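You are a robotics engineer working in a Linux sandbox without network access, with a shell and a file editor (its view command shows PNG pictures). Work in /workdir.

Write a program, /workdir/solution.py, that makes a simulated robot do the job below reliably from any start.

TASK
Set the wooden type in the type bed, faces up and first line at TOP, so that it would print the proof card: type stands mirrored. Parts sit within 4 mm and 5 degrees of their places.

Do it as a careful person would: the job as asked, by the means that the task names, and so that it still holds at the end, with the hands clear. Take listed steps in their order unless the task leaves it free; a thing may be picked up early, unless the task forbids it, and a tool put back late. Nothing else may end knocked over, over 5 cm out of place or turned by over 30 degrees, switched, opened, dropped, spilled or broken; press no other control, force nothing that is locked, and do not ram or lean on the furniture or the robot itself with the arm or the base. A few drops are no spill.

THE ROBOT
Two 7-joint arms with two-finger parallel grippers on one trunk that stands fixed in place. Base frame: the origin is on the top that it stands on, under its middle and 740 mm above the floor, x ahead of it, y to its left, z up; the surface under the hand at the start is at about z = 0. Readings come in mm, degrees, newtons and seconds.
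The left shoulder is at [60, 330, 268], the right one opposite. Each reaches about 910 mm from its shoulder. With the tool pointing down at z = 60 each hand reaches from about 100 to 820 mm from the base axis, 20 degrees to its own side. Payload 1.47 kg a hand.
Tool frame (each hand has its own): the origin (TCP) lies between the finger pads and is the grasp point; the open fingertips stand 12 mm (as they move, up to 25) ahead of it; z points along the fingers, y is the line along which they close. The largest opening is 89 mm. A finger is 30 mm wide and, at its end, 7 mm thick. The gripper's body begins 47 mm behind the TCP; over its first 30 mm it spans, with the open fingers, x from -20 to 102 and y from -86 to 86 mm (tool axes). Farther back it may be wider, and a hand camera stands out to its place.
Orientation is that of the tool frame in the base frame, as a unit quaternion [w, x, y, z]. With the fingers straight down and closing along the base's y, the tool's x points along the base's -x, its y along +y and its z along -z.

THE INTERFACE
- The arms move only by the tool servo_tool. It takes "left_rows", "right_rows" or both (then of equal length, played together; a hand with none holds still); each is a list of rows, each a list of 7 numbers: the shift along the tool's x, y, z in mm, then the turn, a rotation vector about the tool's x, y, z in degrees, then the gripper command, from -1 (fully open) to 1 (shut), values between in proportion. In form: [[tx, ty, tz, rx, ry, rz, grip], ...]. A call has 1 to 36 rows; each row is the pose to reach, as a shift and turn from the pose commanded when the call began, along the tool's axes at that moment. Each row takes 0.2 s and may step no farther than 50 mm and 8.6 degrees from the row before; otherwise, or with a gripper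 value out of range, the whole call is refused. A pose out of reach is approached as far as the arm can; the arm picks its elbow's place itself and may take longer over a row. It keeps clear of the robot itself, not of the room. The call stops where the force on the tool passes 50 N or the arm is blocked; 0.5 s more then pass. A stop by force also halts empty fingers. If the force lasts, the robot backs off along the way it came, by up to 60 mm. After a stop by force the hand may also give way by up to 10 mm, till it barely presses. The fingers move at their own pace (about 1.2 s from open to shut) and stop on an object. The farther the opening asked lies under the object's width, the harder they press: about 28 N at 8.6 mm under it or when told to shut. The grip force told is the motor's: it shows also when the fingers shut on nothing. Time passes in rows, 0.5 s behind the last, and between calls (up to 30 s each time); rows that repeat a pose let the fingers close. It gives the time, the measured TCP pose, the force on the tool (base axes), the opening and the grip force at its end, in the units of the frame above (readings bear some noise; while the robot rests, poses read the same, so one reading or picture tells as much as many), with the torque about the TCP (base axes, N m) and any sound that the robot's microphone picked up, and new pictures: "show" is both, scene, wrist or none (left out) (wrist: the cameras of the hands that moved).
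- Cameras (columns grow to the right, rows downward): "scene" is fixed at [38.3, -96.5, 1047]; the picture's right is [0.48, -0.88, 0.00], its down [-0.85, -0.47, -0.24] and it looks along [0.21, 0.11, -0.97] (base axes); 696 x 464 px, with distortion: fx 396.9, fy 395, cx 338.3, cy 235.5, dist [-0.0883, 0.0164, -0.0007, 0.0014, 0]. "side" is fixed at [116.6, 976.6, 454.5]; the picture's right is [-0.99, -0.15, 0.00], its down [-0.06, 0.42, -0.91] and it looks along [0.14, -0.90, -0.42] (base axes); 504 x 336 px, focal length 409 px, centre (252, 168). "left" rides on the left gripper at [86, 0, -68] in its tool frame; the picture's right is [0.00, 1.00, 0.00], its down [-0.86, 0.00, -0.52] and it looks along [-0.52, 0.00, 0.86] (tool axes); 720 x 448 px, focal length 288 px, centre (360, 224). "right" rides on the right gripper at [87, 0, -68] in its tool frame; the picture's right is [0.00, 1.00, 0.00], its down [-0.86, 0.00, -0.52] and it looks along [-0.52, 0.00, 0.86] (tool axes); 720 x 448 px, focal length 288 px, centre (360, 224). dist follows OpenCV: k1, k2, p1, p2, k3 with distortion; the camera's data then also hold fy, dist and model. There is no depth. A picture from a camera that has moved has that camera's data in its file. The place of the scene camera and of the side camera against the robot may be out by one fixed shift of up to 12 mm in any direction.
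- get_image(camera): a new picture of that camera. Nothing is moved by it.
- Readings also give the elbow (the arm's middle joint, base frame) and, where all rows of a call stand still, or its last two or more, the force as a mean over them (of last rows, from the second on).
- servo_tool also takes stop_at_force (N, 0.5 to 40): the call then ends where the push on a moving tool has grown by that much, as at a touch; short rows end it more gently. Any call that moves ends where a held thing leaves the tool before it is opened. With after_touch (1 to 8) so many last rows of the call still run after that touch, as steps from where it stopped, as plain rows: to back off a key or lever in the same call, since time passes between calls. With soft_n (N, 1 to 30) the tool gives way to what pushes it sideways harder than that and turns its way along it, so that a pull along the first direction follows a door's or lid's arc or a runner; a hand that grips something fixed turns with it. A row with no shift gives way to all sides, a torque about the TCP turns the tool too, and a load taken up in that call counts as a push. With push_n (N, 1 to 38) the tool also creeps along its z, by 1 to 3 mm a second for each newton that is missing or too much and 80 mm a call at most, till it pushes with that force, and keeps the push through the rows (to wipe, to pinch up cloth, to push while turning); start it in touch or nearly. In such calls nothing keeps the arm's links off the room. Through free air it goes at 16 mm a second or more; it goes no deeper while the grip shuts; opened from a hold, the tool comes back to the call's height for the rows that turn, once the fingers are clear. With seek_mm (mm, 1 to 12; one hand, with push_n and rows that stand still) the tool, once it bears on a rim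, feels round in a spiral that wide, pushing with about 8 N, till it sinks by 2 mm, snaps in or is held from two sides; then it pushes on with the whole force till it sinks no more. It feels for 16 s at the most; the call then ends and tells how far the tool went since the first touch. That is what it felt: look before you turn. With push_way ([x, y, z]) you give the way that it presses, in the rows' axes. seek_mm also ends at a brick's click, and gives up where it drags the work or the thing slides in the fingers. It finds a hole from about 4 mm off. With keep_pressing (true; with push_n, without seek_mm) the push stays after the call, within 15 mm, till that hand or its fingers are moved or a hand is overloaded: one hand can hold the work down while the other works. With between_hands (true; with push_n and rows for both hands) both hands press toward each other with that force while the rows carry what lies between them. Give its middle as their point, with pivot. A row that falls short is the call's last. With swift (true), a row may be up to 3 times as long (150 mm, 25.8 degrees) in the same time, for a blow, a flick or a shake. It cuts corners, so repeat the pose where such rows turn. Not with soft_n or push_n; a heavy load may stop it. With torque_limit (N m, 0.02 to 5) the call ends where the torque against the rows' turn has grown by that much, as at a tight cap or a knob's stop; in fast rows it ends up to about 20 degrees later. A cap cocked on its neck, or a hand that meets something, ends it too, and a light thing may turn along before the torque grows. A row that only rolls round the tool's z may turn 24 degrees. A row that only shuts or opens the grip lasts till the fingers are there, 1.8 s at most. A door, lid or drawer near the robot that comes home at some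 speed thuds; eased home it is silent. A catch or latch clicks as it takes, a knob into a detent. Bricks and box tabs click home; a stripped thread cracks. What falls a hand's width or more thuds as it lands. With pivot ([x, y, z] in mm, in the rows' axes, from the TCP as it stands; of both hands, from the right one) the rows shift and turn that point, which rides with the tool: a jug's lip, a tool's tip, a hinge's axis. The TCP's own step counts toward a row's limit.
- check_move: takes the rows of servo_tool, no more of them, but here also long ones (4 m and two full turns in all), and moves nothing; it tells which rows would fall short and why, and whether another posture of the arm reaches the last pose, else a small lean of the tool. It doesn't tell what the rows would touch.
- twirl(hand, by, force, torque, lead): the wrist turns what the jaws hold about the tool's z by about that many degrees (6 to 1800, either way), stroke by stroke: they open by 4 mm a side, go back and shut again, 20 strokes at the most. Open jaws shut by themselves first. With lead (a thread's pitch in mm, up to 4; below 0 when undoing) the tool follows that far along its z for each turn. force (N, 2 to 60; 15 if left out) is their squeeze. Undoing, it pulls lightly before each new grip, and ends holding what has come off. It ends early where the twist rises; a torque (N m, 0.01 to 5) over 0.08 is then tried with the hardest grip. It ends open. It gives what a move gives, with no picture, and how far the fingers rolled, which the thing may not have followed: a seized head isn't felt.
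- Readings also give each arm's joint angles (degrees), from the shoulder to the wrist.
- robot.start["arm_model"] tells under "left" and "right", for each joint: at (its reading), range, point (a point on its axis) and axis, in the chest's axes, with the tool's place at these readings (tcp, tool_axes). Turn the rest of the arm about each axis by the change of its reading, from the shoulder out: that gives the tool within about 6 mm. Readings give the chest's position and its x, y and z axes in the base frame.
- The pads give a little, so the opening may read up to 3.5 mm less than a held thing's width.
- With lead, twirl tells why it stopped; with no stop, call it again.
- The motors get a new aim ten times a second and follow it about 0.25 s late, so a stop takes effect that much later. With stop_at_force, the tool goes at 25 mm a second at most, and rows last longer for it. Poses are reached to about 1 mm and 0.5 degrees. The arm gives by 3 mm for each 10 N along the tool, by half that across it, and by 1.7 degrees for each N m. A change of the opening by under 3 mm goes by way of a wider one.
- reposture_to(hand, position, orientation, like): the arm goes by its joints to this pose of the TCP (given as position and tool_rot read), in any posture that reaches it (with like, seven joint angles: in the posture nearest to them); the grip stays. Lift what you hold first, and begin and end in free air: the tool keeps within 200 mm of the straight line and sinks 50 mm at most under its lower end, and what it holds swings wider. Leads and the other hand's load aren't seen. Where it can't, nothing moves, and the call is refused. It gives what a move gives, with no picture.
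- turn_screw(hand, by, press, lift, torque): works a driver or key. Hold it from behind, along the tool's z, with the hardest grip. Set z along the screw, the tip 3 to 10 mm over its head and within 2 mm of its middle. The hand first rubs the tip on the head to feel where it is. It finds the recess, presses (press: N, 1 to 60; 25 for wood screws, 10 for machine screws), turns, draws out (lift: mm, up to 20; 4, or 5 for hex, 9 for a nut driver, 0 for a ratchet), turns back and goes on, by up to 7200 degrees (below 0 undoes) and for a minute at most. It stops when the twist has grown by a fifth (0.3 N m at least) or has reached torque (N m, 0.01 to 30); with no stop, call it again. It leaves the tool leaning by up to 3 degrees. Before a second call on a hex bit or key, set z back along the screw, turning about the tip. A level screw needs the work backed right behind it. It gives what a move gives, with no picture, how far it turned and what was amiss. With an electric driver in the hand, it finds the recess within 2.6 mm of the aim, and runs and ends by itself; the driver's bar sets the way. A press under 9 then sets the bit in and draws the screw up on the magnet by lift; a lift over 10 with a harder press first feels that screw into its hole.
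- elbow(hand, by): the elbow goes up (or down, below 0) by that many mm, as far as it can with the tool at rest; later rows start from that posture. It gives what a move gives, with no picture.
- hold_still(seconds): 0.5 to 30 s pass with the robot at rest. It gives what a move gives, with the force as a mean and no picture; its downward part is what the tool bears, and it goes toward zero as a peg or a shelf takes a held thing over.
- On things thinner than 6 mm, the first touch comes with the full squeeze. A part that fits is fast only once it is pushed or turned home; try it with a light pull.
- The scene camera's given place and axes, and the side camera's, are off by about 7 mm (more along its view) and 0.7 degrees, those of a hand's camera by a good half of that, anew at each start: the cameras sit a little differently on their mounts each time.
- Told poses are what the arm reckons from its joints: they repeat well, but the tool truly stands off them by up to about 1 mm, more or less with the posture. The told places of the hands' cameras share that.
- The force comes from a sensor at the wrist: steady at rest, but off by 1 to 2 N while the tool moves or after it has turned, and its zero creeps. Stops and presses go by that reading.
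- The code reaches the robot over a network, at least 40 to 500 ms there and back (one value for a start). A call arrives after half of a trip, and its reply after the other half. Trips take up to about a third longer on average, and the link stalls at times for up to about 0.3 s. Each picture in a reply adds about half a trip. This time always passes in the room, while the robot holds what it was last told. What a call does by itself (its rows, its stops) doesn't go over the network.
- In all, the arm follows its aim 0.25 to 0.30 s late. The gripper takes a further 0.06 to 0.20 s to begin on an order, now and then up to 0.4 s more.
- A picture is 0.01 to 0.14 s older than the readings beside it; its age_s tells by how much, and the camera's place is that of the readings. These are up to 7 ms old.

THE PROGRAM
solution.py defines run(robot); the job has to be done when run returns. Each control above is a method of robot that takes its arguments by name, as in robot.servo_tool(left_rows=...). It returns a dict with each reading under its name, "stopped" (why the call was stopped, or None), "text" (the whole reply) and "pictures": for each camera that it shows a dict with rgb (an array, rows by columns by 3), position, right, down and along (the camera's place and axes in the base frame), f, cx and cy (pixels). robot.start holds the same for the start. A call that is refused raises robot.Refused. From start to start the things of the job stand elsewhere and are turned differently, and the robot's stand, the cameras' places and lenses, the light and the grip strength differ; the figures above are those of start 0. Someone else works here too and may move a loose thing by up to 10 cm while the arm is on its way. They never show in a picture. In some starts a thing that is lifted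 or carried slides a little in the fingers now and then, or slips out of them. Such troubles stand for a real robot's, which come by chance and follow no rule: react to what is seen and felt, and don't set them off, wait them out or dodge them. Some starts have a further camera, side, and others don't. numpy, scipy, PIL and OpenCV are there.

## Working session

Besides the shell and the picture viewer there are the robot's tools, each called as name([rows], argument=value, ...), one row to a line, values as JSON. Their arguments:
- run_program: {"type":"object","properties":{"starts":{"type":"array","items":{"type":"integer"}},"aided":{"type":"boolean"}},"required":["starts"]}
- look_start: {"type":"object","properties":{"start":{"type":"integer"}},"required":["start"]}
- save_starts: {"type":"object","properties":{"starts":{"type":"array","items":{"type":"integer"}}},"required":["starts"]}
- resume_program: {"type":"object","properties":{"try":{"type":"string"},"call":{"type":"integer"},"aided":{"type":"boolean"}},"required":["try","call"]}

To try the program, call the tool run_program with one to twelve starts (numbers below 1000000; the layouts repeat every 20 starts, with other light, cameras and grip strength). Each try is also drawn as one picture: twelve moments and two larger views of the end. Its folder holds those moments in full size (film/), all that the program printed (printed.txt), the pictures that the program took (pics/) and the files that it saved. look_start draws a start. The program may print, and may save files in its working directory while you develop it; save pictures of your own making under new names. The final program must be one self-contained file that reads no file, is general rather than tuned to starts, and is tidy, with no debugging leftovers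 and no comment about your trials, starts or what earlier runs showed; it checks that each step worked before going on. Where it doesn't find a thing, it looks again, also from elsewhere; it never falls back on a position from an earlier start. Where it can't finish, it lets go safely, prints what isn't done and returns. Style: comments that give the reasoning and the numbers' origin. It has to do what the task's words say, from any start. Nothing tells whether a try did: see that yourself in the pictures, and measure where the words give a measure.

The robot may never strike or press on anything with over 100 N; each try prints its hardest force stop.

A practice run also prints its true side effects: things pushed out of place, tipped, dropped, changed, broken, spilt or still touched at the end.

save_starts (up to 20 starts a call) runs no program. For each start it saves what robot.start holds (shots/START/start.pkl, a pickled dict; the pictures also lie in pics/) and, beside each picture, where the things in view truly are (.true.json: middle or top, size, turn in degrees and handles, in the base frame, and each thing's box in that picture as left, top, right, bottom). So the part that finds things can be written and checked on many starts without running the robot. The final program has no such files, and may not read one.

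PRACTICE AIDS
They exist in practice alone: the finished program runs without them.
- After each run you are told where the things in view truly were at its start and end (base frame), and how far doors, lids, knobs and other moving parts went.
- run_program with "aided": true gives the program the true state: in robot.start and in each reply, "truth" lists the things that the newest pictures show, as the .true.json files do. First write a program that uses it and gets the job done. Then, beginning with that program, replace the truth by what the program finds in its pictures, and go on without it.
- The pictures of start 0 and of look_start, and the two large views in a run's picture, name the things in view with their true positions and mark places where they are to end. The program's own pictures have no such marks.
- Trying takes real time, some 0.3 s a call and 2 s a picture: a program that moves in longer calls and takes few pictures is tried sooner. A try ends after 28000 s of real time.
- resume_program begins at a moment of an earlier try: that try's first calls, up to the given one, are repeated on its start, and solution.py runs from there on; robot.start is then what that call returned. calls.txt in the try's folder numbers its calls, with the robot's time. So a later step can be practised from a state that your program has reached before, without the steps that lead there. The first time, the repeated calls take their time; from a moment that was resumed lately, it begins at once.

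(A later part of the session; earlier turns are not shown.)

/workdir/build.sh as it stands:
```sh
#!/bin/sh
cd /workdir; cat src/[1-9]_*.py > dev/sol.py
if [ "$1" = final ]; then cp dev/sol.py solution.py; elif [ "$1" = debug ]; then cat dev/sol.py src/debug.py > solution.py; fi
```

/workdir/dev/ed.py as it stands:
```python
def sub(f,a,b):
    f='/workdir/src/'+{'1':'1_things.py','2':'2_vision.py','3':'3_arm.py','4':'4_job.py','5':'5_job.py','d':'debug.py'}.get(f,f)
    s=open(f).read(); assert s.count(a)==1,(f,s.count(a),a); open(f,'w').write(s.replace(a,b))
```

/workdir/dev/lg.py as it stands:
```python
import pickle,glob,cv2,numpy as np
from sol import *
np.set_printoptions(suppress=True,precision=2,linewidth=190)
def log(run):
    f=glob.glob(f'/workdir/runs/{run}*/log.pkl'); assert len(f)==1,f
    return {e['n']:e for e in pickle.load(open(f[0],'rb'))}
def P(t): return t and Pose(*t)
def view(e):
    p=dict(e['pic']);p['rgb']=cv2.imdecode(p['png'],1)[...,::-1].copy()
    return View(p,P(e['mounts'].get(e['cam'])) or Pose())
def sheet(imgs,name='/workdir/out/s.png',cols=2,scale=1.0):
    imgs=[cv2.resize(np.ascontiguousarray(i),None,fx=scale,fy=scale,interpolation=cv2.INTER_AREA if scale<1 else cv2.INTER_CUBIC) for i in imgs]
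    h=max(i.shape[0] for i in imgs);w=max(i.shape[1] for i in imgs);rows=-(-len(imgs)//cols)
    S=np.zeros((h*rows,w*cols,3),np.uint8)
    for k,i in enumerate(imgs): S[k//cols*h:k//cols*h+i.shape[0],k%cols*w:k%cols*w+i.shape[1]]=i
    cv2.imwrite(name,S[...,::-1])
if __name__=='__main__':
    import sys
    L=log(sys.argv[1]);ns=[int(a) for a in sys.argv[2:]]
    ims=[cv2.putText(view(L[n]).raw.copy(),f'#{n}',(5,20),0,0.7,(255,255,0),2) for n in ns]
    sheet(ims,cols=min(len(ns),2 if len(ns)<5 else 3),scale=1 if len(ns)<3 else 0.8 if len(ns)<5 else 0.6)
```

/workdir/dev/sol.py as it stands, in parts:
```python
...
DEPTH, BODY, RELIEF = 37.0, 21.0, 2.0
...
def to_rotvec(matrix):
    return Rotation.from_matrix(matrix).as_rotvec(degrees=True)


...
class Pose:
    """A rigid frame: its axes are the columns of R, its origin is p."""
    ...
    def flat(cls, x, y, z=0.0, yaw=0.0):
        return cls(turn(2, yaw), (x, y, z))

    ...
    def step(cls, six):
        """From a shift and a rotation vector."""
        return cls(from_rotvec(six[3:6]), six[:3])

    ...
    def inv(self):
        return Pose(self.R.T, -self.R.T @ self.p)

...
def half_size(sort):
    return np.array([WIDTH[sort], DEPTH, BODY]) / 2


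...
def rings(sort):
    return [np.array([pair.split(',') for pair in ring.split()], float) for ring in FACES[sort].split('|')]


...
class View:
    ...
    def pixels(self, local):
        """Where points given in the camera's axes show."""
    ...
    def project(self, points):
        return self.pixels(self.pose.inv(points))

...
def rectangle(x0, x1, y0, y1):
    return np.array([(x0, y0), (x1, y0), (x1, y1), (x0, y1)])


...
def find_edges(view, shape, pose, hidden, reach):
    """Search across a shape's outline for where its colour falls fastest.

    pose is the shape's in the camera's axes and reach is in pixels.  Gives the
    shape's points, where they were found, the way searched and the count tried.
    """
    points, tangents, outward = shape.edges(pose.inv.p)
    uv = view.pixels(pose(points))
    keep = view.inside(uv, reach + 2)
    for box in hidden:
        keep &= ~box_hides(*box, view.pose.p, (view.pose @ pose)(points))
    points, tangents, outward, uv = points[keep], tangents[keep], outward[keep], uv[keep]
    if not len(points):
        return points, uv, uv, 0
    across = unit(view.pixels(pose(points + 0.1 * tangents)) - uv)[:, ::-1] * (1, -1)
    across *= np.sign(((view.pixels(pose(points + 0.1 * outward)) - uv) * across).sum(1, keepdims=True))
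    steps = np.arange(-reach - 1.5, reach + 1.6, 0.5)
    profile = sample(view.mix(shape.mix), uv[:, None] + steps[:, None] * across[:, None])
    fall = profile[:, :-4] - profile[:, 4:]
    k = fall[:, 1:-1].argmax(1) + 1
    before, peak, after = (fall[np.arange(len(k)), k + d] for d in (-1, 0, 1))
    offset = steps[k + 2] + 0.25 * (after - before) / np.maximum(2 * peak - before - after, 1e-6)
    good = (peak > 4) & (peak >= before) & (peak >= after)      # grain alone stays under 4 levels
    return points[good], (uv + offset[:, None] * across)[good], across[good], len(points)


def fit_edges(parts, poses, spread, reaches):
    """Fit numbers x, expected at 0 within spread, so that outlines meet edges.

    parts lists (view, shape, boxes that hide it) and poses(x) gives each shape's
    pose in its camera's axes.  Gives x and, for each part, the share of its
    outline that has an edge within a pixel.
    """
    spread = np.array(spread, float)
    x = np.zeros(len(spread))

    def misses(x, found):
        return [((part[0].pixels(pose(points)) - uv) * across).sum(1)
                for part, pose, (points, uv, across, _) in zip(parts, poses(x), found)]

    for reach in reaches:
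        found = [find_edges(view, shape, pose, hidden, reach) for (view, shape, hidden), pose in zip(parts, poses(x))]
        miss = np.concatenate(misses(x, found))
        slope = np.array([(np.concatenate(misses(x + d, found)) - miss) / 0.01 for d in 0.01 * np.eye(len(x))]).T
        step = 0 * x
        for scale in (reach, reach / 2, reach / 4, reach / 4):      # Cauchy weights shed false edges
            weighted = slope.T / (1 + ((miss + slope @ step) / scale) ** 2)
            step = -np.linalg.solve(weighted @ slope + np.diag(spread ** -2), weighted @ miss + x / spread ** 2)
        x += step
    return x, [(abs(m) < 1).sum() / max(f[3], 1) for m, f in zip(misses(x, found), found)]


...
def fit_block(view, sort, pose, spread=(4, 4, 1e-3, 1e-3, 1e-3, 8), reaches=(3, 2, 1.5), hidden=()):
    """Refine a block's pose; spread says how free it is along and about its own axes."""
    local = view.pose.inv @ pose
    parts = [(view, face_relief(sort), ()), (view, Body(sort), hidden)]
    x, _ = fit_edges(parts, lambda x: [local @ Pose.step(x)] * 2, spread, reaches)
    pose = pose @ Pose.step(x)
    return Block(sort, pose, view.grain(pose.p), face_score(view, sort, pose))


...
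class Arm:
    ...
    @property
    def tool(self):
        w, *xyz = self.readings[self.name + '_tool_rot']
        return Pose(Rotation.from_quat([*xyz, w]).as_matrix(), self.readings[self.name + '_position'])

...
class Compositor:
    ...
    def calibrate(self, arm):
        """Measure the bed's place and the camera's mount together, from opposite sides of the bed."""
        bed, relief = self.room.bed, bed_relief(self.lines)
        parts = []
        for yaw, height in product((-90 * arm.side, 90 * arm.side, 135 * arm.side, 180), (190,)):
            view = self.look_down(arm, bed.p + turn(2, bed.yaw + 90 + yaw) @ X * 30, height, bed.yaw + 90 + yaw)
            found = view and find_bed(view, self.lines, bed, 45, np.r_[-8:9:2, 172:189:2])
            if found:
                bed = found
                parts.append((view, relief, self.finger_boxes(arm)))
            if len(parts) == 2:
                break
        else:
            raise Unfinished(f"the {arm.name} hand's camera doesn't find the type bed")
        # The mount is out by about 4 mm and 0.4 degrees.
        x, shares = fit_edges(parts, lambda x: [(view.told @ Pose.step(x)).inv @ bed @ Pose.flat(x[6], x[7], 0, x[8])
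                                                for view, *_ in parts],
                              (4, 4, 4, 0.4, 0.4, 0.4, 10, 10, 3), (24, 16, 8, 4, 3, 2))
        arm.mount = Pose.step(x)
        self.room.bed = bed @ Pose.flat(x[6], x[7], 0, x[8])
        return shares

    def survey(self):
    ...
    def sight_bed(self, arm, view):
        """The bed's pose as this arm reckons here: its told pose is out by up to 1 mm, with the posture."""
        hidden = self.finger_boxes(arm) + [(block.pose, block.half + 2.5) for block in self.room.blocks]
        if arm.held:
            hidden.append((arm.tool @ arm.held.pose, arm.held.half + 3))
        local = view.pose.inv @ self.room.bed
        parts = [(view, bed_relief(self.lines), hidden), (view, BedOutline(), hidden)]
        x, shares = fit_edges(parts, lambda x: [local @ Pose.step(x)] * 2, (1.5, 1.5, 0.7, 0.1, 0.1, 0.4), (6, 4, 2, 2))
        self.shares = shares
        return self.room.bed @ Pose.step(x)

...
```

```bash
cd /workdir; sed -n 1,125p runs/007_start16/trace.txt | cut -c1-200
```

```text
   #1 servo r n=2 t=1.1 [384.3, -257.8, 303.1] F=[0.1, 0.0, 0.1] w=88.8/0.0 q=[73, -44, -43, 130, -29, 86, -138]  
   #3 servo r n=36 t=9.3 [122.7, -623.8, 290.9] F=[0.3, 0.1, 0.0] w=88.8/0.1 q=[-28, -46, -36, 136, -25, 84, 26]  
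   #4 servo r n=1 t=10.2 [123.2, -623.6, 290.7] F=[0.2, 0.1, 0.2] w=88.8/0.0 q=[-28, -46, -36, 137, -25, 84, 26]  
   ELBOW clock: 11.8
left_position: [435.0, 158.6, 246.2]
left_tool_rot: [0.0, 0.0, 1.0, 0.0]
left_contact_force: [0.0, 0.1, 0.2]
left_ft_torque: [-0.02, 0.01, 0.0]
left_width: 88.8
left_grasp_force: 0.0
left_
   #5 elbow r n=0 t=11.8 [123.3, -623.2, 290.2] F=[0.2, 0.2, 0.0] w=88.8/0.1 q=[-64, -36, -10, 138, -6, 78, 6]  
park(right) = None [0.0s] 
   #6 servo l n=3 t=13.1 [434.7, 158.9, 293.1] F=[-0.1, 0.2, 0.4] w=88.8/0.0 q=[39, -13, -13, 120, -3, 73, -153]  
   #8 servo l n=36 t=21.2 [121.9, 623.2, 290.1] F=[1.0, -0.1, -0.7] w=88.8/0.0 q=[-46, -40, -24, 138, -16, 80, 16]  
   #9 servo l n=1 t=22.1 [122.0, 623.3, 290.3] F=[1.1, -0.2, -0.8] w=88.8/0.1 q=[-46, -40, -24, 138, -16, 80, 16]  
   ELBOW clock: 23.2
left_position: [122.1, 623.2, 290.2]
left_tool_rot: [0.0, 0.777, 0.629, -0.002]
left_contact_force: [1.0, -0.2, -0.8]
left_ft_torque: [0.04, 0.1, 0.02]
left_width: 88.8
left_grasp_force: 0
   #10 elbow l n=0 t=23.2 [122.1, 623.2, 290.2] F=[1.0, -0.2, -0.8] w=88.8/0.0 q=[-51, -38, -20, 138, -12, 79, 13]  
   #11 repos l n=0 t=24.6 [122.9, 623.6, 290.1] F=[0.9, -0.2, -0.8] w=88.8/0.1 q=[-76, -35, -2, 138, -1, 77, 1]  
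park(left) = None [0.0s] 
   #12 pic scene
   #14 servo l n=18 t=30.1 [430.3, 362.5, 226.5] F=[1.3, 0.1, -0.9] w=88.8/0.1 q=[-31, -37, 25, 154, 24, 42, -18]  
   ELBOW clock: 31.2
left_position: [430.4, 362.7, 226.6]
left_tool_rot: [-0.008, 0.984, 0.043, 0.174]
left_contact_force: [1.4, 0.0, -0.7]
left_ft_torque: [-0.01, 0.1, 0.04]
left_width: 88.8
left_grasp_force:
   #15 elbow l n=0 t=31.2 [430.4, 362.7, 226.6] F=[1.4, 0.0, -0.7] w=88.8/0.1 q=[-24, -35, 18, 154, 17, 41, -13]  
   #16 pic left
   #18 servo l n=13 t=35.0 [182.0, 156.4, 226.3] F=[1.2, 0.1, -0.7] w=88.8/0.0 q=[27, -88, 19, 172, 28, 78, -26]  
   ELBOW clock: 36.4
left_position: [181.7, 155.9, 226.8]
left_tool_rot: [0.081, 0.874, -0.454, 0.154]
left_contact_force: [1.3, 0.1, -0.6]
left_ft_torque: [-0.05, 0.11, -0.02]
left_width: 88.8
left_grasp_forc
   #19 elbow l n=0 t=36.4 [181.7, 155.9, 226.8] F=[1.3, 0.1, -0.6] w=88.8/0.1 q=[54, -84, 1, 173, 1, 70, -1]  
   #20 pic left
   #22 servo l n=14 t=40.4 [331.4, -51.6, 96.1] F=[1.0, 0.0, -0.5] w=88.8/0.0 q=[75, 5, -21, 140, 37, 22, -68]  
   #23 pic left
   #25 servo l n=25 t=46.6 [327.7, -99.8, 96.6] F=[0.8, 0.3, -0.5] w=88.8/0.0 q=[103, 41, -51, 98, 20, 73, 136]  
   ELBOW clock: 48.0
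left_position: [327.7, -99.8, 96.7]
left_tool_rot: [-0.124, 0.697, 0.696, 0.124]
left_contact_force: [0.9, 0.3, -0.6]
left_ft_torque: [-0.01, 0.08, 0.07]
left_width: 88.8
left_grasp_force:
   #26 elbow l n=0 t=48.0 [327.7, -99.8, 96.7] F=[0.9, 0.3, -0.6] w=88.8/0.2 q=[87, 33, -30, 98, 6, 70, 146]  
   #27 pic left
calibrate(left) = (1.00, 1.00) [0.2s] mount [-1.13 -0.78  3.44 -0.15  0.13  0.03] bed [328.3 -70.9   0. ]@-90.1
observe(view) = (W[477.  202.5  10.5]@-111.7g1.2s0.99, T[470.7  87.   10.5]@-128.7g1.5s0.99, A[425.7 311.8  10.5]@-75.9g1.1s0.99, E[361.5 155.4  10.5]@-170.9g1.5s0.98, H[334.1 315.2  10.5]@-85.2g1.3s0
observe(view) = (W[480.2 204.7  10.5]@-111.4g1.3s0.98, E[364.7 157.2  10.5]@-171.4g1.1s0.99, R[166.1  22.2  10.5]@63.8g1.1s0.99, *[305.  146.2  10.5]@-132.6g1.1s0.99, A[428.8 313.9  10.5]@-75.2g1.5s0.
   #29 servo l n=36 t=56.6 [234.6, 609.7, 289.6] F=[1.3, -0.4, -0.7] w=88.8/0.1 q=[20, -55, -51, 128, -39, 96, 62]  
   #30 servo l n=6 t=58.5 [121.8, 623.1, 290.2] F=[1.3, -0.2, -0.5] w=88.8/0.0 q=[5, -71, -46, 134, -45, 105, 51]  
   ELBOW clock: 59.9
left_position: [122.6, 623.0, 290.3]
left_tool_rot: [0.0, 0.777, 0.63, 0.0]
left_contact_force: [1.2, -0.3, -0.6]
left_ft_torque: [0.05, 0.14, 0.02]
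left_width: 88.8
left_grasp_force: 0.0

   #31 elbow l n=0 t=59.9 [122.6, 623.0, 290.3] F=[1.2, -0.3, -0.6] w=88.8/0.0 q=[-24, -49, -38, 136, -28, 86, 30]  
   #32 repos l n=0 t=61.9 [122.3, 623.9, 289.6] F=[1.2, -0.3, -0.6] w=88.8/0.0 q=[-76, -35, -2, 138, -1, 77, 1]  
park(left) = None [0.1s] 
   #34 servo r n=18 t=66.4 [430.7, -361.9, 226.5] F=[0.0, -0.1, 0.2] w=88.8/0.0 q=[-22, -35, 17, 154, 15, 40, -12]  
   ELBOW clock: 67.4
left_position: [122.2, 623.9, 289.9]
left_tool_rot: [0.0, 0.777, 0.629, -0.003]
left_contact_force: [1.2, -0.1, -0.6]
left_ft_torque: [0.02, 0.14, 0.01]
left_width: 88.8
left_grasp_force: 
   #35 elbow r n=0 t=67.4 [430.9, -362.1, 226.9] F=[0.1, 0.3, 0.3] w=88.8/0.1 q=[-22, -35, 17, 154, 15, 40, -12]  
   #36 pic right
   #38 servo r n=13 t=71.2 [181.3, -156.6, 226.9] F=[0.1, 0.0, 0.2] w=88.8/0.0 q=[28, -88, 19, 172, 27, 77, -25]  
   ELBOW clock: 72.3
left_position: [122.2, 624.0, 289.9]
left_tool_rot: [0.0, 0.777, 0.629, -0.003]
left_contact_force: [1.2, -0.1, -0.8]
left_ft_torque: [0.01, 0.14, 0.01]
left_width: 88.8
left_grasp_force: 
   #39 elbow r n=0 t=72.3 [181.6, -156.4, 226.9] F=[-0.1, 0.0, 0.0] w=88.8/0.2 q=[39, -85, 12, 173, 17, 73, -15]  
   #40 pic right
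   #42 servo r n=12 t=75.9 [328.3, -98.9, 96.4] F=[0.0, 0.1, 0.1] w=88.8/0.0 q=[53, -15, -18, 160, 28, 25, -80]  
   #43 pic right
   #45 servo r n=26 t=82.3 [328.6, -46.1, 96.6] F=[-0.1, 0.0, 0.2] w=88.8/0.1 q=[42, 8, 12, 129, -16, 60, 153]  
   #46 pic right
calibrate(right) = (0.99, 0.99) [0.2s] mount [ 2.5   1.18 -5.93  0.08 -0.25 -0.06] bed [329.  -70.3   0. ]@-89.8
observe(view) = (F[ 540.2 -323.4   10.5]@-74.1g1.1s0.99, T[ 461.  -471.5   10.5]@-58.1g1.1s0.99, I[479.  -98.1  10.5]@105.4g1.5s0.92, H[ 409.7 -318.9   10.5]@-137.0g1.2s0.99, T[ 366.4 -492.2   10.5]@-
observe(view) = (R[166.5  26.1  10.5]@63.9g1.1s0.99, H[ 412.9 -320.7   10.5]@44.1g1.5s0.99, A[ 311.  -335.8   10.5]@147.0g1.5s0.98, C[ 213.  -274.9   10.5]@-55.6g1.3s0.99, T[ 368.6 -493.1   10.5]@-65.
observe(view) = (F[ 542.4 -327.2   10.5]@-75.0g2.3s1.00, W[479.1 209.9  10.5]@-110.0g2.2s0.99, T[474.   93.8  10.5]@-125.0g2.2s0.99, I[ 481.5 -100.7   10.5]@105.0g2.2s0.98, A[427.7 319.8  10.5]@-75.0g
survey() = None [2.0s] card mid [630.2 -54.3   0. ]@-88.5 missing [] (T[470.7  87.   10.5]@-128.7g1.5s0.99, A[425.7 311.8  10.5]@-75.9g1.1s0.99, W[480.2 204.7  10.5]@-111.4g1.3s0.98, E[364.7 157.2  10
choose() = (Grip(right H[ 412.9 -320.7   10.5]@44.1g1.5s0.99 tool [ 412.9 -320.7   34.4]@44.1 z[-0.  0. -1.] open 49.0 -> H/L2/1), 0.00) [0.0s] 
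   #47 servo r n=4 t=85.0 [328.6, -46.1, 96.7] F=[-0.1, -0.1, 0.1] w=48.8/0.1 q=[42, 8, 12, 129, -16, 60, 153]  
   #49 servo r n=23 t=90.5 [412.8, -321.2, 76.9] F=[-0.2, 0.2, 0.3] w=48.8/0.1 q=[16, -6, -15, 152, -3, 34, -41]  
   #50 pic right
observe(view) = (H[ 409.5 -320.    10.5]@-136.0g0.7s0.98, T[ 461.1 -473.7   10.5]@-58.1g1.3s0.98, C[ 207.7 -273.6   10.5]@-53.4g1.7s0.97) [0.0s] 
choose() = (Grip(right H[ 409.5 -320.    10.5]@-136.0g0.7s0.98 tool [ 409.5 -320.    34.4]@44.0 z[-0.  0. -1.] open 49.0 -> H/L2/1), 0.00) [0.0s] 
   #51 servo r n=2 t=92.0 [409.0, -319.9, 58.4] F=[0.0, 0.1, 0.2] w=48.8/0.1 q=[16, -3, -15, 153, -2, 30, -41]  
   #52 servo r n=6 t=93.9 [409.4, -320.1, 34.7] F=[0.1, 0.0, 0.0] w=48.8/0.1 q=[17, 1, -15, 154, 1, 25, -43]  
   #53 servo r n=4 t=95.8 [409.5, -320.1, 34.8] F=[0.0, 0.1, 0.1] w=36.8/22.3 q=[17, 1, -15, 154, 1, 25, -43]  
   #54 servo r n=4 t=97.3 [409.6, -320.0, 77.1] F=[0.2, -0.1, -0.3] w=36.8/21.6 q=[16, -7, -15, 153, -3, 34, -40]  
take(Grip(right H[ 409.5 -320.    10.5]@-136.0g0.7s0.98 tool [ 409.5 -320.    34.4]@44.0 z[-0.  0. -1.] open 49.0 -> H/L2/1)) = True [0.0s] 
   #56 servo r n=11 t=100.4 [267.6, -129.2, 72.5] F=[-0.1, -0.1, 0.0] w=36.8/21.6 q=[44, -18, 0, 165, 0, 33, -46]  
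   #57 pic right
sight_held(right, view) = True [0.0s] H d [-1.41  0.17  1.6   0.   -0.84 -0.09] s 0.939
sight_bed(right, view) = [329.7 -69.5   0.2]@-89.9 [0.0s] d [-0.81  0.63  0.17 -0.1   0.09 -0.08]
observe(view) = (A[ 309.7 -338.9   10.5]@145.0g2.3s0.98) [0.0s] 
observe_bed(right, view) = [329.7 -69.5   0.2]@-89.9 [0.0s] FORME 
   #58 servo r n=15 t=104.4 [265.6, -129.7, 47.4] F=[0.1, 0.1, -0.3] w=36.8/22.3 q=[39, -15, 8, 171, -9, 19, -36]  
   #59 servo r n=14 t=108.0 [268.6, -129.8, 41.7] F=[0.5, 0.2, 0.2] w=36.8/21.9 q=[44, -11, 0, 166, 1, 24, -48]  
   #60 servo r n=5 t=109.7 [268.8, -133.6, 41.6] F=[-0.6, 3.5, -0.8] w=36.8/22.4 q=[44, -12, 0, 167, 2, 24, -49]  
   #61 servo r n=4 t=111.1 [269.2, -133.4, 41.3] F=[-0.2, 0.6, 0.6] w=36.8/22.2 q=[43, -11, 0, 166, 1, 24, -48] STOP stopped in row 4 (right hand): the force on the tool changed by as much as was aske
```

```bash
cd /workdir && cat > dev/tr.sh <<'E'
#!/bin/sh
# tr.sh run from to : compact trace between call numbers
awk -v a=$2 -v b=$3 '/^   #[0-9]+/{n=substr($1,2)+0} n>=a&&n<=b' /workdir/runs/$1*/trace.txt | grep -v '^left_\|ELBOW\|^$' | sed -e 's/ q=\[[^]]*\]//; s/servo //; s/  */ /g; s/, /,/g; s/STOP stopped in row/STOP/; s/the force on the tool changed by as much.*/force/; s/ \[0\.[0-9]s\]//; s/ 10\.5\]/]/g; s/(right hand)//; s/(left hand)//; s/ z\[[- ]*0\. [- ]*0\. -1\.\]//' | cut -c1-${4:-170}
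E
chmod +x dev/tr.sh; dev/tr.sh 007 61 150
```

```text
 #61 r n=4 t=111.1 [269.2,-133.4,41.3] F=[-0.2,0.6,0.6] w=36.8/22.2 STOP 4 : force
 #62 r n=4 t=112.8 [269.2,-133.4,41.3] F=[0.0,0.0,0.0] w=44.0/0.1 
 #63 r n=5 t=114.5 [269.0,-133.4,83.3] F=[0.1,0.0,-0.1] w=44.0/0.0 
 #64 pic right
sight_bed(right,view) = [329.7 -69.6 0.2]@-90.0 d [-0.74 0.7 0.21 -0.12 0.08 -0.12]
observe(view) = (H[ 268.6 -133.7 16.5]@-89.8g0.7s0.98,A[ 310.8 -339.]@150.0g2.2s0.98) 
observe_bed(right,view) = [329.7 -69.6 0.2]@-90.0 FORME H[0.7 0.4]
set_block(right,H/L2/1) = True 
choose() = (Grip(right T[ 366.4 -492.2]@-65.9g1.3s0.89 tool [ 366.4 -492.2 34.4]@114.1 open 49.0 -> T/L0/-1),0.00) 
 #66 r n=16 t=119.0 [366.2,-492.2,75.3] F=[0.0,0.0,0.0] w=49.2/0.1 
 #67 pic right
observe(view) = (T[ 367.1 -491.7]@-65.4g0.7s0.99,T[ 462.5 -470.7]@-58.4g0.9s0.99) 
choose() = (Grip(right T[ 367.1 -491.7]@-65.4g0.7s0.99 tool [ 367.1 -491.7 34.4]@114.6 open 49.0 -> T/L0/-1),0.00) 
 #68 r n=2 t=120.4 [366.7,-491.8,57.5] F=[0.0,0.0,0.0] w=49.2/0.1 
 #69 r n=6 t=122.3 [366.6,-491.4,33.4] F=[0.0,0.0,0.2] w=49.2/0.0 
 #70 r n=4 t=124.5 [366.6,-491.5,33.5] F=[-0.1,0.0,0.5] w=37.2/21.8 
 #71 r n=4 t=126.0 [367.3,-492.2,75.5] F=[0.1,0.0,-0.3] w=37.2/22.2 
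take(Grip(right T[ 367.1 -491.7]@-65.4g0.7s0.99 tool [ 367.1 -491.7 34.4]@114.6 open 49.0 -> T/L0/-1)) = True 
 #73 r n=20 t=130.9 [388.8,-10.1,70.6] F=[0.0,0.2,-0.2] w=37.2/22.0 
 #74 pic right
sight_held(right,view) = True T d [-1.17 0.42 2.59 -0.05 -1.35 0.1 ] s 0.960
sight_bed(right,view) = [328. -71.9 0.3]@-89.9 d [ 1.53 -1.07 0.26 -0.05 0.06 -0.02]
observe(view) = () 
observe_bed(right,view) = [328. -71.9 0.3]@-89.9 FORME H[0.7 0.4]
 #76 r n=8 t=133.8 [247.9,88.3,73.1] F=[0.1,0.0,-0.2] w=37.2/21.8 
 #77 r n=2 t=134.9 [248.6,88.0,57.0] F=[0.0,-0.1,-0.2] w=37.2/21.6 
 #78 r n=6 t=136.8 [248.7,88.0,35.8] F=[0.0,0.0,-0.1] w=37.2/21.8 
 #79 r n=8 t=138.6 [248.7,88.3,34.0] F=[0.1,0.1,0.7] w=37.2/22.0 STOP 5 : force
 #80 r n=4 t=140.5 [248.7,88.3,34.0] F=[0.1,0.1,0.2] w=49.2/0.0 
 #81 r n=5 t=142.2 [248.4,88.1,75.4] F=[0.0,0.0,0.0] w=49.2/0.0 
put_down(right,[0. 0. 1.]) = None 
set_block(right,T/L0/-1) = False 
choose() = (Grip(right T[248.7 89.6 13.6]@-68.2g1.0s1.00 tool [248.6 89.6 37.5]@111.8 open 49.0 -> T/L0/-1),0.00) 
 #83 r n=4 t=143.9 [248.2,89.2,79.4] F=[0.2,-0.2,-0.1] w=49.2/0.1 
 #84 pic right
observe(view) = (*[305.5 147.4]@-133.7g0.6s0.99,E[365.6 158.6]@-169.2g0.8s0.98,T[248.6 88.5]@-68.5g0.7s0.99,R[165.4 21.6]@64.5g1.0s0.98,T[475.6 90.6]@-129.0g1.6s0.97) 
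choose() = (Grip(right T[248.6 88.5]@-68.5g0.7s0.99 tool [248.6 88.5 34.4]@111.5 open 49.0 -> T/L0/-1),0.00) 
 #85 r n=2 t=145.3 [248.4,88.0,58.1] F=[0.1,0.0,0.1] w=49.2/0.0 
 #86 r n=6 t=147.2 [248.1,88.2,33.8] F=[0.1,0.0,0.0] w=49.2/0.0 
 #87 r n=4 t=149.1 [248.1,88.3,33.9] F=[-0.1,-0.1,0.2] w=37.2/21.7 
 #88 r n=4 t=150.7 [248.4,88.6,75.9] F=[0.0,-0.1,-0.2] w=37.2/22.5 
take(Grip(right T[248.6 88.5]@-68.5g0.7s0.99 tool [248.6 88.5 34.4]@111.5 open 49.0 -> T/L0/-1)) = True 
 #90 r n=8 t=153.1 [389.8,-10.2,70.1] F=[0.1,-0.1,-0.1] w=37.2/21.7 
 #91 pic right
sight_held(right,view) = True T d [-1.06 0.03 1.92 0.01 -1.17 -0.03] s 0.964
sight_bed(right,view) = [327.8 -71.9 0.1]@-89.8 d [ 1.55 -1.2 0.1 -0.04 0.03 -0. ]
observe(view) = () 
observe_bed(right,view) = [327.8 -71.9 0.1]@-89.8 FORME H[0.7 0.4]
 #93 r n=8 t=156.0 [248.5,88.0,73.5] F=[0.0,0.0,0.0] w=37.2/22.4 
 #94 r n=2 t=157.1 [248.6,87.5,57.2] F=[-0.1,0.1,-0.2] w=37.2/22.2 
 #95 r n=6 t=159.0 [248.3,87.7,35.8] F=[0.1,0.0,-0.1] w=37.2/22.3 
 #96 r n=8 t=160.6 [248.7,87.7,34.2] F=[-0.1,0.0,0.2] w=37.2/21.6 STOP 4 : force
 #97 r n=4 t=162.4 [248.6,87.7,34.2] F=[-0.1,0.0,-0.1] w=49.2/0.1 
 #98 r n=5 t=164.2 [248.5,87.6,76.2] F=[-0.1,0.0,0.1] w=49.2/0.1 
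put_down(right,[0. 0. 1.]) = None 
set_block(right,T/L0/-1) = False 
choose() = (Grip(right T[248. 89.1 12.8]@-68.3g1.0s1.00 tool [248.2 89.1 36.6]@111.7 open 49.0 -> T/L0/-1),0.00) 
 #100 r n=4 t=165.8 [248.7,88.7,78.6] F=[0.1,-0.1,-0.1] w=49.2/0.1 
 #101 pic right
observe(view) = (*[305.6 147.5]@-133.4g0.6s0.99,E[365.8 158.8]@-169.3g0.8s0.98,T[248.7 88.9]@-68.4g0.7s0.99,R[165.3 21.6]@64.5g1.0s0.98,T[475.8 90.8]@-129.3g1.6s0.97) 
choose() = (Grip(right T[248.7 88.9]@-68.4g0.7s0.99 tool [248.7 88.9 34.4]@111.6 open 49.0 -> T/L0/-1),0.00) 
 #102 r n=2 t=167.3 [248.5,88.5,58.5] F=[0.0,0.0,0.1] w=49.2/0.0 
 #103 r n=6 t=169.2 [248.8,89.3,33.9] F=[0.1,0.1,-0.1] w=49.2/0.1 
 #104 r n=4 t=171.3 [248.8,89.3,34.1] F=[0.0,0.0,0.2] w=36.8/21.7 
 #105 r n=4 t=172.8 [248.4,89.1,76.5] F=[0.0,0.1,0.0] w=36.8/21.9 
take(Grip(right T[248.7 88.9]@-68.4g0.7s0.99 tool [248.7 88.9 34.4]@111.6 open 49.0 -> T/L0/-1)) = True 
 #107 r n=8 t=175.3 [390.5,-9.5,71.5] F=[-0.3,0.1,0.0] w=36.8/22.2 
 #108 pic right
sight_held(right,view) = True T d [-0.78 0.2 1.83 -0.04 -1.4 0.02] s 0.970
sight_bed(right,view) = [327.9 -72. -0. ]@-89.9 d [ 1.62 -1.13 -0.04 -0.04 0.04 -0.02]
observe(view) = () 
observe_bed(right,view) = [327.9 -72. -0. ]@-89.9 FORME H[0.7 0.4]
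 #110 r n=8 t=178.2 [248.8,88.9,74.4] F=[-0.1,0.0,-0.3] w=36.8/21.7 
 #111 r n=2 t=179.3 [249.2,88.5,58.1] F=[-0.2,0.1,-0.2] w=36.8/21.7 
 #112 r n=6 t=181.2 [249.2,88.3,36.1] F=[0.0,0.0,-0.1] w=36.8/21.6 
 #113 r n=8 t=182.9 [249.3,88.4,34.1] F=[0.1,0.2,0.1] w=36.8/21.3 STOP 5 : force
 #114 r n=4 t=184.8 [249.3,88.4,34.1] F=[0.0,-0.1,-0.1] w=49.2/0.0 
 #115 r n=5 t=186.5 [249.1,88.0,76.3] F=[0.1,0.1,-0.2] w=49.2/0.1 
put_down(right,[0. 0. 1.]) = None 
set_block(right,T/L0/-1) = False 
choose() = (Grip(right T[249.3 89.4 12.3]@-68.2g1.0s1.00 tool [249.1 89.3 36.2]@111.8 open 49.0 -> T/L0/-1),0.00) 
 #117 r n=4 t=188.2 [249.1,89.4,78.0] F=[0.3,0.1,0.0] w=49.2/0.1 
 #118 pic right
observe(view) = (*[305.6 147.5]@-132.7g0.6s0.99,E[365.6 158.8]@-169.4g0.8s0.99,T[249.3 89.3]@-68.2g0.7s0.99,R[165.7 22.]@62.9g1.0s0.98,T[475.5 90.9]@-129.0g1.6s0.98) 
choose() = (Grip(right T[249.3 89.3]@-68.2g0.7s0.99 tool [249.3 89.3 34.4]@111.8 open 49.0 -> T/L0/-1),0.00) 
 #119 r n=2 t=189.7 [248.7,89.2,58.4] F=[0.0,0.0,0.0] w=49.2/0.1 
 #120 r n=6 t=191.6 [249.0,89.5,34.4] F=[-0.1,-0.1,0.0] w=49.2/0.0 
 #121 r n=4 t=193.7 [249.0,89.4,34.5] F=[0.0,-0.2,0.3] w=36.8/22.5 
 #122 r n=4 t=195.2 [248.8,89.2,76.9] F=[0.0,-0.2,-0.1] w=36.8/22.2 
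take(Grip(right T[249.3 89.3]@-68.2g0.7s0.99 tool [249.3 89.3 34.4]@111.8 open 49.0 -> T/L0/-1)) = True 
 #124 r n=8 t=197.7 [390.4,-9.5,71.5] F=[-0.2,-0.1,0.1] w=0.0/13.6 
 #125 pic right
sight_held(right,view) = False T d [0. 0. 0. 0. 0. 0.] s 1.000
set_block(right,T/L0/-1) = False 
choose() = (Grip(right *[305.6 147.5]@-132.7g0.6s0.99 tool [305.6 147.5 34.4]@47.3 open 49.0 -> */L1/-1),0.00) 
 #127 r n=9 t=200.8 [304.5,148.1,76.4] F=[-0.1,-0.3,0.1] w=49.6/0.1 
 #128 pic right
observe(view) = (E[363.3 157.5]@-173.1g0.5s0.97,R[242. 214.1]@162.2g0.8s0.99,*[303.2 146.2]@-133.0g0.7s0.99,R[164.7 21.9]@60.0g2.1s0.97) 
choose() = (Grip(right *[303.2 146.2]@-133.0g0.7s0.99 tool [303.2 146.2 34.4]@47.0 open 49.0 -> */L1/-1),0.00) 
 #129 r n=2 t=202.3 [302.7,146.2,57.9] F=[0.0,0.0,-0.1] w=49.2/0.0 
 #130 r n=6 t=204.2 [303.1,146.5,34.6] F=[0.1,-0.1,-0.2] w=49.6/0.0 
 #131 r n=4 t=206.3 [303.2,146.5,34.9] F=[0.1,-0.1,0.3] w=37.2/21.7 
 #132 r n=4 t=207.9 [303.0,146.3,77.0] F=[0.1,-0.1,-0.3] w=37.2/21.8 
take(Grip(right *[303.2 146.2]@-133.0g0.7s0.99 tool [303.2 146.2 34.4]@47.0 open 49.0 -> */L1/-1)) = True 
 #134 r n=9 t=210.6 [328.6,-11.4,71.8] F=[0.1,-0.2,-0.1] w=36.8/22.1 
 #135 pic right
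sight_held(right,view) = True * d [-1.48 0.18 0.58 -0.02 -1.45 0.04] s 0.971
sight_bed(right,view) = [328.8 -71.8 -0.1]@-89.9 d [ 1.43 -0.24 -0.08 -0.04 0.04 -0.08]
observe(view) = (T[395.4 -10.8 16.5]@-76.9g0.7s0.91,I[ 482.4 -101.8]@104.6g1.5s0.91) 
observe_bed(right,view) = [328.8 -71.8 -0.1]@-89.9 FORME H[0.7 0.4]
 #136 r n=15 t=214.7 [325.7,-14.1,48.7] F=[0.0,0.2,0.3] w=36.8/22.0 
 #137 r n=14 t=218.2 [328.7,-14.7,43.1] F=[0.3,-0.6,2.3] w=36.8/21.8 
 #138 r n=5 t=219.9 [329.0,-9.6,43.3] F=[0.3,-1.2,2.6] w=36.8/22.2 
 #139 r n=4 t=221.3 [328.8,-9.5,43.3] F=[-0.3,-0.3,0.9] w=36.8/21.4 STOP 4 : force
 #140 r n=4 t=223.0 [328.8,-9.5,43.3] F=[0.1,0.0,0.1] w=44.0/0.0 
 #141 r n=5 t=224.7 [329.1,-9.2,85.2] F=[0.0,0.2,-0.1] w=44.0/0.0 
 #142 pic right
sight_bed(right,view) = [328.7 -71.8 -0.4]@-89.9 d [ 1.42 -0.35 -0.37 -0.04 0.03 -0.05]
observe(view) = (*[329.5 -8.3 16.5]@-90.0g0.7s0.99,T[395. -10.9 16.5]@-78.8g0.7s0.92,I[ 482.4 -102.2]@105.7g1.4s0.90) 
observe_bed(right,view) = [328.7 -71.8 -0.4]@-89.9 FORME *[0.9 0.7] H[0.7 0.4]
set_block(right,*/L1/-1) = True 
choose() = (Grip(right T[395. -10.9 16.5]@-78.8g0.7s0.92 tool [395. -10.9 40.4]@101.2 open 49.0 -> T/L0/-1),0.00) 
 #144 r n=5 t=227.0 [394.9,-11.2,82.4] F=[-0.1,0.3,-0.1] w=49.2/0.1 
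 #145 pic right
observe(view) = (*[327.7 -9.6 16.5]@-90.1g0.7s0.98,T[392.4 -12.4 16.5]@-80.8g0.7s0.93,H[ 266. -135.6 16.5]@-89.6g1.5s0.95) 
choose() = (Grip(right T[392.4 -12.4 16.5]@-80.8g0.7s0.93 tool [392.4 -12.4 40.4]@99.2 open 49.0 -> T/L0/-1),0.00) 
 #146 r n=2 t=228.4 [392.1,-12.6,64.2] F=[-0.2,0.2,-0.2] w=49.2/0.0 
 #147 r n=6 t=230.3 [392.8,-12.5,40.3] F=[0.1,0.0,0.1] w=49.2/0.0 
 #148 r n=4 t=232.5 [390.1,-13.7,40.5] F=[-6.1,-2.9,4.3] w=40.0/19.3 
 #149 r n=4 t=234.0 [392.5,-12.1,82.4] F=[-0.2,0.1,-0.2] w=38.0/21.0 
take(Grip(right T[392.4 -12.4 16.5]@-80.8g0.7s0.93 tool [392.4 -12.4 40.4]@99.2 open 49.0 -> T/L0/-1)) = True 
```

```bash
cd /workdir && awk '/^   #[0-9]+/{n=$1} /^sight_held/{print n,$0}' runs/007_start16/trace.txt | sed 's/sight_held//; s/, view) = / /; s/\[0\..s\]//; s/  */ /g' | awk 'NR<=50'; grep -n "STOP" runs/007_start16/trace.txt | grep -v "changed by as much" | cut -c1-300; grep -c . runs/007_start16/trace.txt; grep "SOUND" runs/007_start16/trace.txt | cut -c1-250 | head; grep " w=0" runs/007_start16/trace.txt | cut -c1-120
```

```text
#57 (right True H d [-1.41 0.17 1.6 0. -0.84 -0.09] s 0.939
#74 (right True T d [-1.17 0.42 2.59 -0.05 -1.35 0.1 ] s 0.960
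#91 (right True T d [-1.06 0.03 1.92 0.01 -1.17 -0.03] s 0.964
#108 (right True T d [-0.78 0.2 1.83 -0.04 -1.4 0.02] s 0.970
#125 (right False T d [0. 0. 0. 0. 0. 0.] s 1.000
#135 (right True * d [-1.48 0.18 0.58 -0.02 -1.45 0.04] s 0.971
#152 (right True T d [-2.45 0.4 5.92 -0.12 0.21 0.14] s 0.923
#164 (right True T d [-1.74 -0.02 1.86 -0.03 -1.09 0.06] s 0.966
#182 (right True F d [ 0.98 0.15 -1.02 -0.03 0.38 -0.03] s 0.964
#199 (right True E d [-1.16 0.08 2.58 -0.01 -1.87 -0. ] s 0.952
#215 (right True E d [-0.89 0.22 3.17 -0.03 -1.88 0.04] s 0.954
#232 (right True E d [-1.52 0.13 2.78 -0.01 -1.77 0.03] s 0.953
#249 (right True E d [-1.53 0.38 2.82 -0.01 -1.67 -0.03] s 0.953
#266 (right True E d [-1.85 -0.1 3.06 -0.02 -1.65 -0.02] s 0.957
#283 (right True E d [-2.25 -0.31 2.11 -0.03 -1.45 0.08] s 0.949
#300 (right True E d [-1.26 0.16 2.75 -0.02 -2.18 -0.01] s 0.956
#317 (right True E d [-1.37 -0.09 2.85 0.01 -1.94 0.03] s 0.951
#334 (right True E d [-1.65 -0.06 2.66 0. -1.89 0.02] s 0.949
#351 (right True E d [-1.37 0.13 2.8 -0.01 -1.99 -0. ] s 0.951
#368 (right True E d [-1.28 -0.03 2.39 -0.02 -2.26 -0. ] s 0.955
#385 (right True E d [-1.52 -0.04 2.06 -0.02 -1.83 0.04] s 0.950
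#402 (right True E d [-1.87 -0.24 2.31 -0.02 -1.87 0.02] s 0.958
#419 (right True E d [-1.68 0.3 2.64 -0.06 -1.92 0.06] s 0.954
#436 (right True E d [-1.34 0.35 2.88 -0.02 -1.5 -0.03] s 0.953
#453 (right True E d [-1.47 0.27 2.89 -0.02 -1.79 -0.05] s 0.951
#470 (right True E d [-1.57 -0.12 2.4 -0.03 -1.42 0.04] s 0.953
#487 (right True E d [-1.42 -0.08 2.15 -0.05 -1.73 0.05] s 0.953
#504 (right True E d [-1.26 0.1 2.6 -0.01 -2.28 -0. ] s 0.947
#521 (right True E d [-1.22 -0.04 2.78 0. -1.44 -0.05] s 0.950
#538 (right True E d [-1.34 0.03 2.89 -0.02 -1.96 0.04] s 0.955
#554 (right True E d [-1.36 -0.13 2.87 0.01 -1.47 -0.01] s 0.953
#571 (right True E d [-1.87 0.09 2.7 -0.01 -1.91 -0.02] s 0.954
#588 (right True E d [-2.17 0.05 2.24 -0.01 -2.03 -0.04] s 0.950
#605 (right True E d [-1.55 0.22 2.65 -0.02 -1.33 0.02] s 0.947
#622 (right True E d [-0.85 0.26 2.79 -0.03 -1.49 -0.02] s 0.953
#639 (right True E d [-1.21 -0.19 3.75 0.02 -1.58 -0.03] s 0.952
#656 (right True E d [-1.36 0.09 -0.24 -0.04 -1.53 0.06] s 0.934
#673 (right True E d [-1.39 -0.05 2.61 0.02 -1.78 -0.05] s 0.954
#690 (right True E d [-1.5 0.07 2.88 -0.02 -2.01 0.03] s 0.956
#707 (right True E d [-1.62 0.23 3.14 -0.03 -1.52 -0.02] s 0.953
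#724 (right True E d [-0.95 -0.05 2.83 0.02 -1.81 -0.06] s 0.956
#741 (right True E d [-1.46 -0.04 2.38 -0.01 -1.58 0.02] s 0.952
#758 (right True E d [-1.26 0.34 2.77 -0.05 -1.83 0.01] s 0.951
#775 (right True E d [-0.96 0.13 2.58 0. -1.98 0.01] s 0.954
#792 (right True E d [-1.24 -0. 2.71 -0. -1.36 0.01] s 0.953
#809 (right True E d [-1.56 -0.14 2.83 0.01 -1.74 0.02] s 0.951
#825 (right True E d [-1.38 0.07 2.89 -0. -2.1 0.01] s 0.948
#842 (right True E d [-1.83 0.39 2.66 -0.02 -1.82 -0.01] s 0.959
#859 (right True E d [-1.39 0.05 2.58 -0.04 -1.78 -0. ] s 0.956
#876 (right True E d [-1.74 0.41 2.85 -0.04 -1.47 -0.01] s 0.953
262:   #154 servo r n=8 t=239.0 [289.2, 105.9, 70.1] F=[0.0, 0.0, 0.0] w=0.0/18.2 q=[65, 18, -3, 123, 1, 40, -47] STOP stopped in row 8 (right hand): the held thing left the tool; the commanded pose is now the measured one 
1917
   #124 servo r n=8 t=197.7 [390.4, -9.5, 71.5] F=[-0.2, -0.1, 0.1] w=0.0/13.6 q=[54, 13, -10, 130, 4, 38, -49]  
   #154 servo r n=8 t=239.0 [289.2, 105.9, 70.1] F=[0.0, 0.0, 0.0] w=0.0/18.2 q=[65, 18, -3, 123, 1, 40, -47] STOP stopp
```

```bash
cd /workdir/dev && cat >> lg.py <<'E'
def tool(e,h=None):
    h=h or e['cam'];w,*xyz=e['state'][h+'_tool_rot'];return Pose(Rotation.from_quat([*xyz,w]).as_matrix(),e['state'][h+'_position'])
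def overlay(v,blocks,centre,half=90,k=4,colors=((0,255,0),(0,255,255),(255,255,0))):
    c=np.round(v.project(centre)).astype(int);lo=c-half
    im=cv2.warpAffine(v.raw,np.array([[k,0,-(lo[0]-0.5)*k-0.5],[0,k,-(lo[1]-0.5)*k-0.5]],float),(2*half*k,2*half*k),flags=cv2.INTER_CUBIC)
    f=lambda P:np.round((((v.project(P)-lo+0.5)*k-0.5)*16).clip(-1e5,1e5)).astype(np.int32)
    for i,(s,p) in enumerate(blocks):
        col=colors[i%len(colors)]
        for r in rings(s): cv2.polylines(im,[f(p(np.c_[r,np.full(len(r),BODY/2+RELIEF)]))],True,col,1,cv2.LINE_AA,4)
        h=half_size(s);R=rectangle(-h[0],h[0],-h[1],h[1])
        for z in (1,-1): cv2.polylines(im,[f(p(np.c_[R,np.full(4,z*h[2])]))],True,col,1,cv2.LINE_AA,4)
        for r in R: cv2.polylines(im,[f(p(np.array([[*r,h[2]],[*r,-h[2]]])))],False,col,1,cv2.LINE_AA,4)
    return im
E
python - <<'E'
import re
s=open('lg.py').read()
i=s.index("if __name__");j=s.index("def tool(")
open('lg.py','w').write(s[:i]+s[j:]+s[i:j])
from lg import *
L=log('007')
ims=[]
for n in (57,74):
    e=L[n];v=view(e);s,p=e['held']['right'];p=tool(e)@P(p)
    b=fit_block(v,s,p,(3, 0.5, 2, 0.3, 3, 0.4),(6,3,2,1.5))
    ims.append(overlay(v,[(s,p),(s,b.pose)],p.p,70,5))
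sheet(ims)
E
```

```text
(no output)
```

View /workdir/out/s.png

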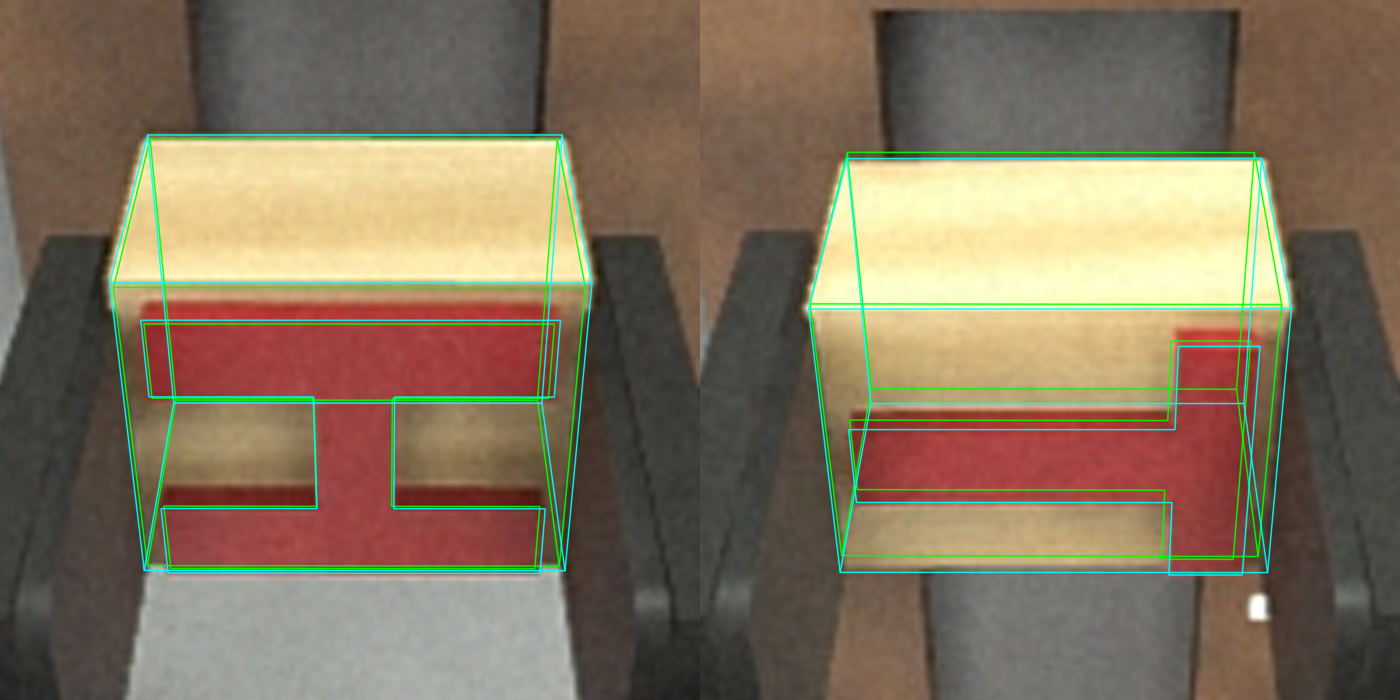

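```bash
cd /workdir/dev && python - <<'E'
from ed import sub
sub('2','''    pose in its camera's axes.  Gives x and, for each part, the share of its
    outline that has an edge within a pixel.
    """
    spread = np.array(spread, float)
    x = np.zeros(len(spread))

    def misses(x, found):
        return [((part[0].pixels(pose(points)) - uv) * across).sum(1)
                for part, pose, (points, uv, across, _) in zip(parts, poses(x), found)]
''','''    pose in its camera's axes.  Bright things bloom by up to a pixel, which would
    make them seem nearer, so each part's bloom is fitted as well.
    """
    count = len(spread)
    spread = np.r_[spread, np.full(len(parts), 0.7)]
    x = np.zeros(len(spread))

    def misses(x, found):
        return np.concatenate([((part[0].pixels(pose(points)) - uv) * across).sum(1) + bloom
                               for part, pose, (points, uv, across), bloom in zip(parts, poses(x), found, x[count:])])
''')
sub('2','''        miss = np.concatenate(misses(x, found))
        slope = np.array([(np.concatenate(misses(x + d, found)) - miss) / 0.01 for d in 0.01 * np.eye(len(x))]).T
''','''        miss = misses(x, found)
        slope = np.array([(misses(x + d, found) - miss) / 0.01 for d in 0.01 * np.eye(len(x))]).T
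''')
sub('2','''    return x, [(abs(m) < 1).sum() / max(f[3], 1) for m, f in zip(misses(x, found), found)]
''','''    return x[:count]
''')
sub('2',"shape's points, where they were found, the way searched and the count tried.","shape's points, where they were found and the way searched.")
sub('2',"return points, uv, uv, 0","return points, uv, uv")
sub('2',"across[good], len(points)","across[good]")
sub('2',"    x, _ = fit_edges(","    x = fit_edges(")
sub('4',"""        x, shares = fit_edges(parts, lambda x: [(view.told @ Pose.step(x)).inv @ bed @ Pose.flat(x[6], x[7], 0, x[8])
                                                for view, *_ in parts],
                              (4, 4, 4, 0.4, 0.4, 0.4, 10, 10, 3), (24, 16, 8, 4, 3, 2))""","""        x = fit_edges(parts, lambda x: [(view.told @ Pose.step(x)).inv @ bed @ Pose.flat(x[6], x[7], 0, x[8])
                                        for view, *_ in parts],
                      (4, 4, 4, 0.4, 0.4, 0.4, 10, 10, 3), (24, 16, 8, 4, 3, 2))""")
sub('4',"        return shares\n","")
sub('4',"        x, shares = fit_edges(parts, lambda x: [local","        x = fit_edges(parts, lambda x: [local")
sub('4',"        self.shares = shares\n","")
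E
../build.sh; python - <<'E'
from lg import *
L=log('007');D={}
for n,e in L.items():
    if e['cam']!='scene' and e['held'][e['cam']] and e['state'][e['cam']+'_width']>20:
        v=view(e);s,p=e['held'][e['cam']];T=tool(e);p0=P(p)
        b=fit_block(v,s,T@p0,(3, 0.5, 3, 0.3, 4, 0.4),(6,3,2,1.5));h=T.inv@b.pose
        D.setdefault(s,[]).append([n,*(h.p-p0.p),*to_rotvec(h.R@p0.R.T),b.score])
for s,d in D.items():
    d=np.array(d);m=np.median(d,0);print(s,len(d),m[1:],'sd',d.std(0)[1:])
    for r in d:
        if abs(r-m)[1:7].max()>1.2: print('    ',r)
E
```

```text
H 1 [ 1.08  0.13 -1.2  -0.02 -0.26  0.01  0.93] sd [0. 0. 0. 0. 0. 0. 0.]
T 5 [ 1.36  0.14 -2.16  0.02 -0.95 -0.06  0.96] sd [0.55 0.2  1.52 0.05 0.57 0.08 0.02]
     [152.     2.58   0.4   -5.95   0.11   0.42  -0.16   0.93]
* 1 [ 1.49  0.18 -0.62  0.04 -1.47 -0.07  0.97] sd [0. 0. 0. 0. 0. 0. 0.]
F 1 [ 1.22 -0.13  0.87 -0.03 -0.12  0.07  0.97] sd [0. 0. 0. 0. 0. 0. 0.]
E 66 [ 1.52  0.07 -2.73  0.02 -1.4  -0.01  0.95] sd [0.31 0.18 0.64 0.02 0.38 0.04 0.01]
     [656.     1.7    0.07   0.1    0.03  -0.74  -0.01   0.92]
     [1046.      1.33   -0.11   -0.92    0.02   -0.98   -0.01    0.95]
     [1114.      1.63   -0.18    0.66    0.02    0.44   -0.04    0.92]
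```

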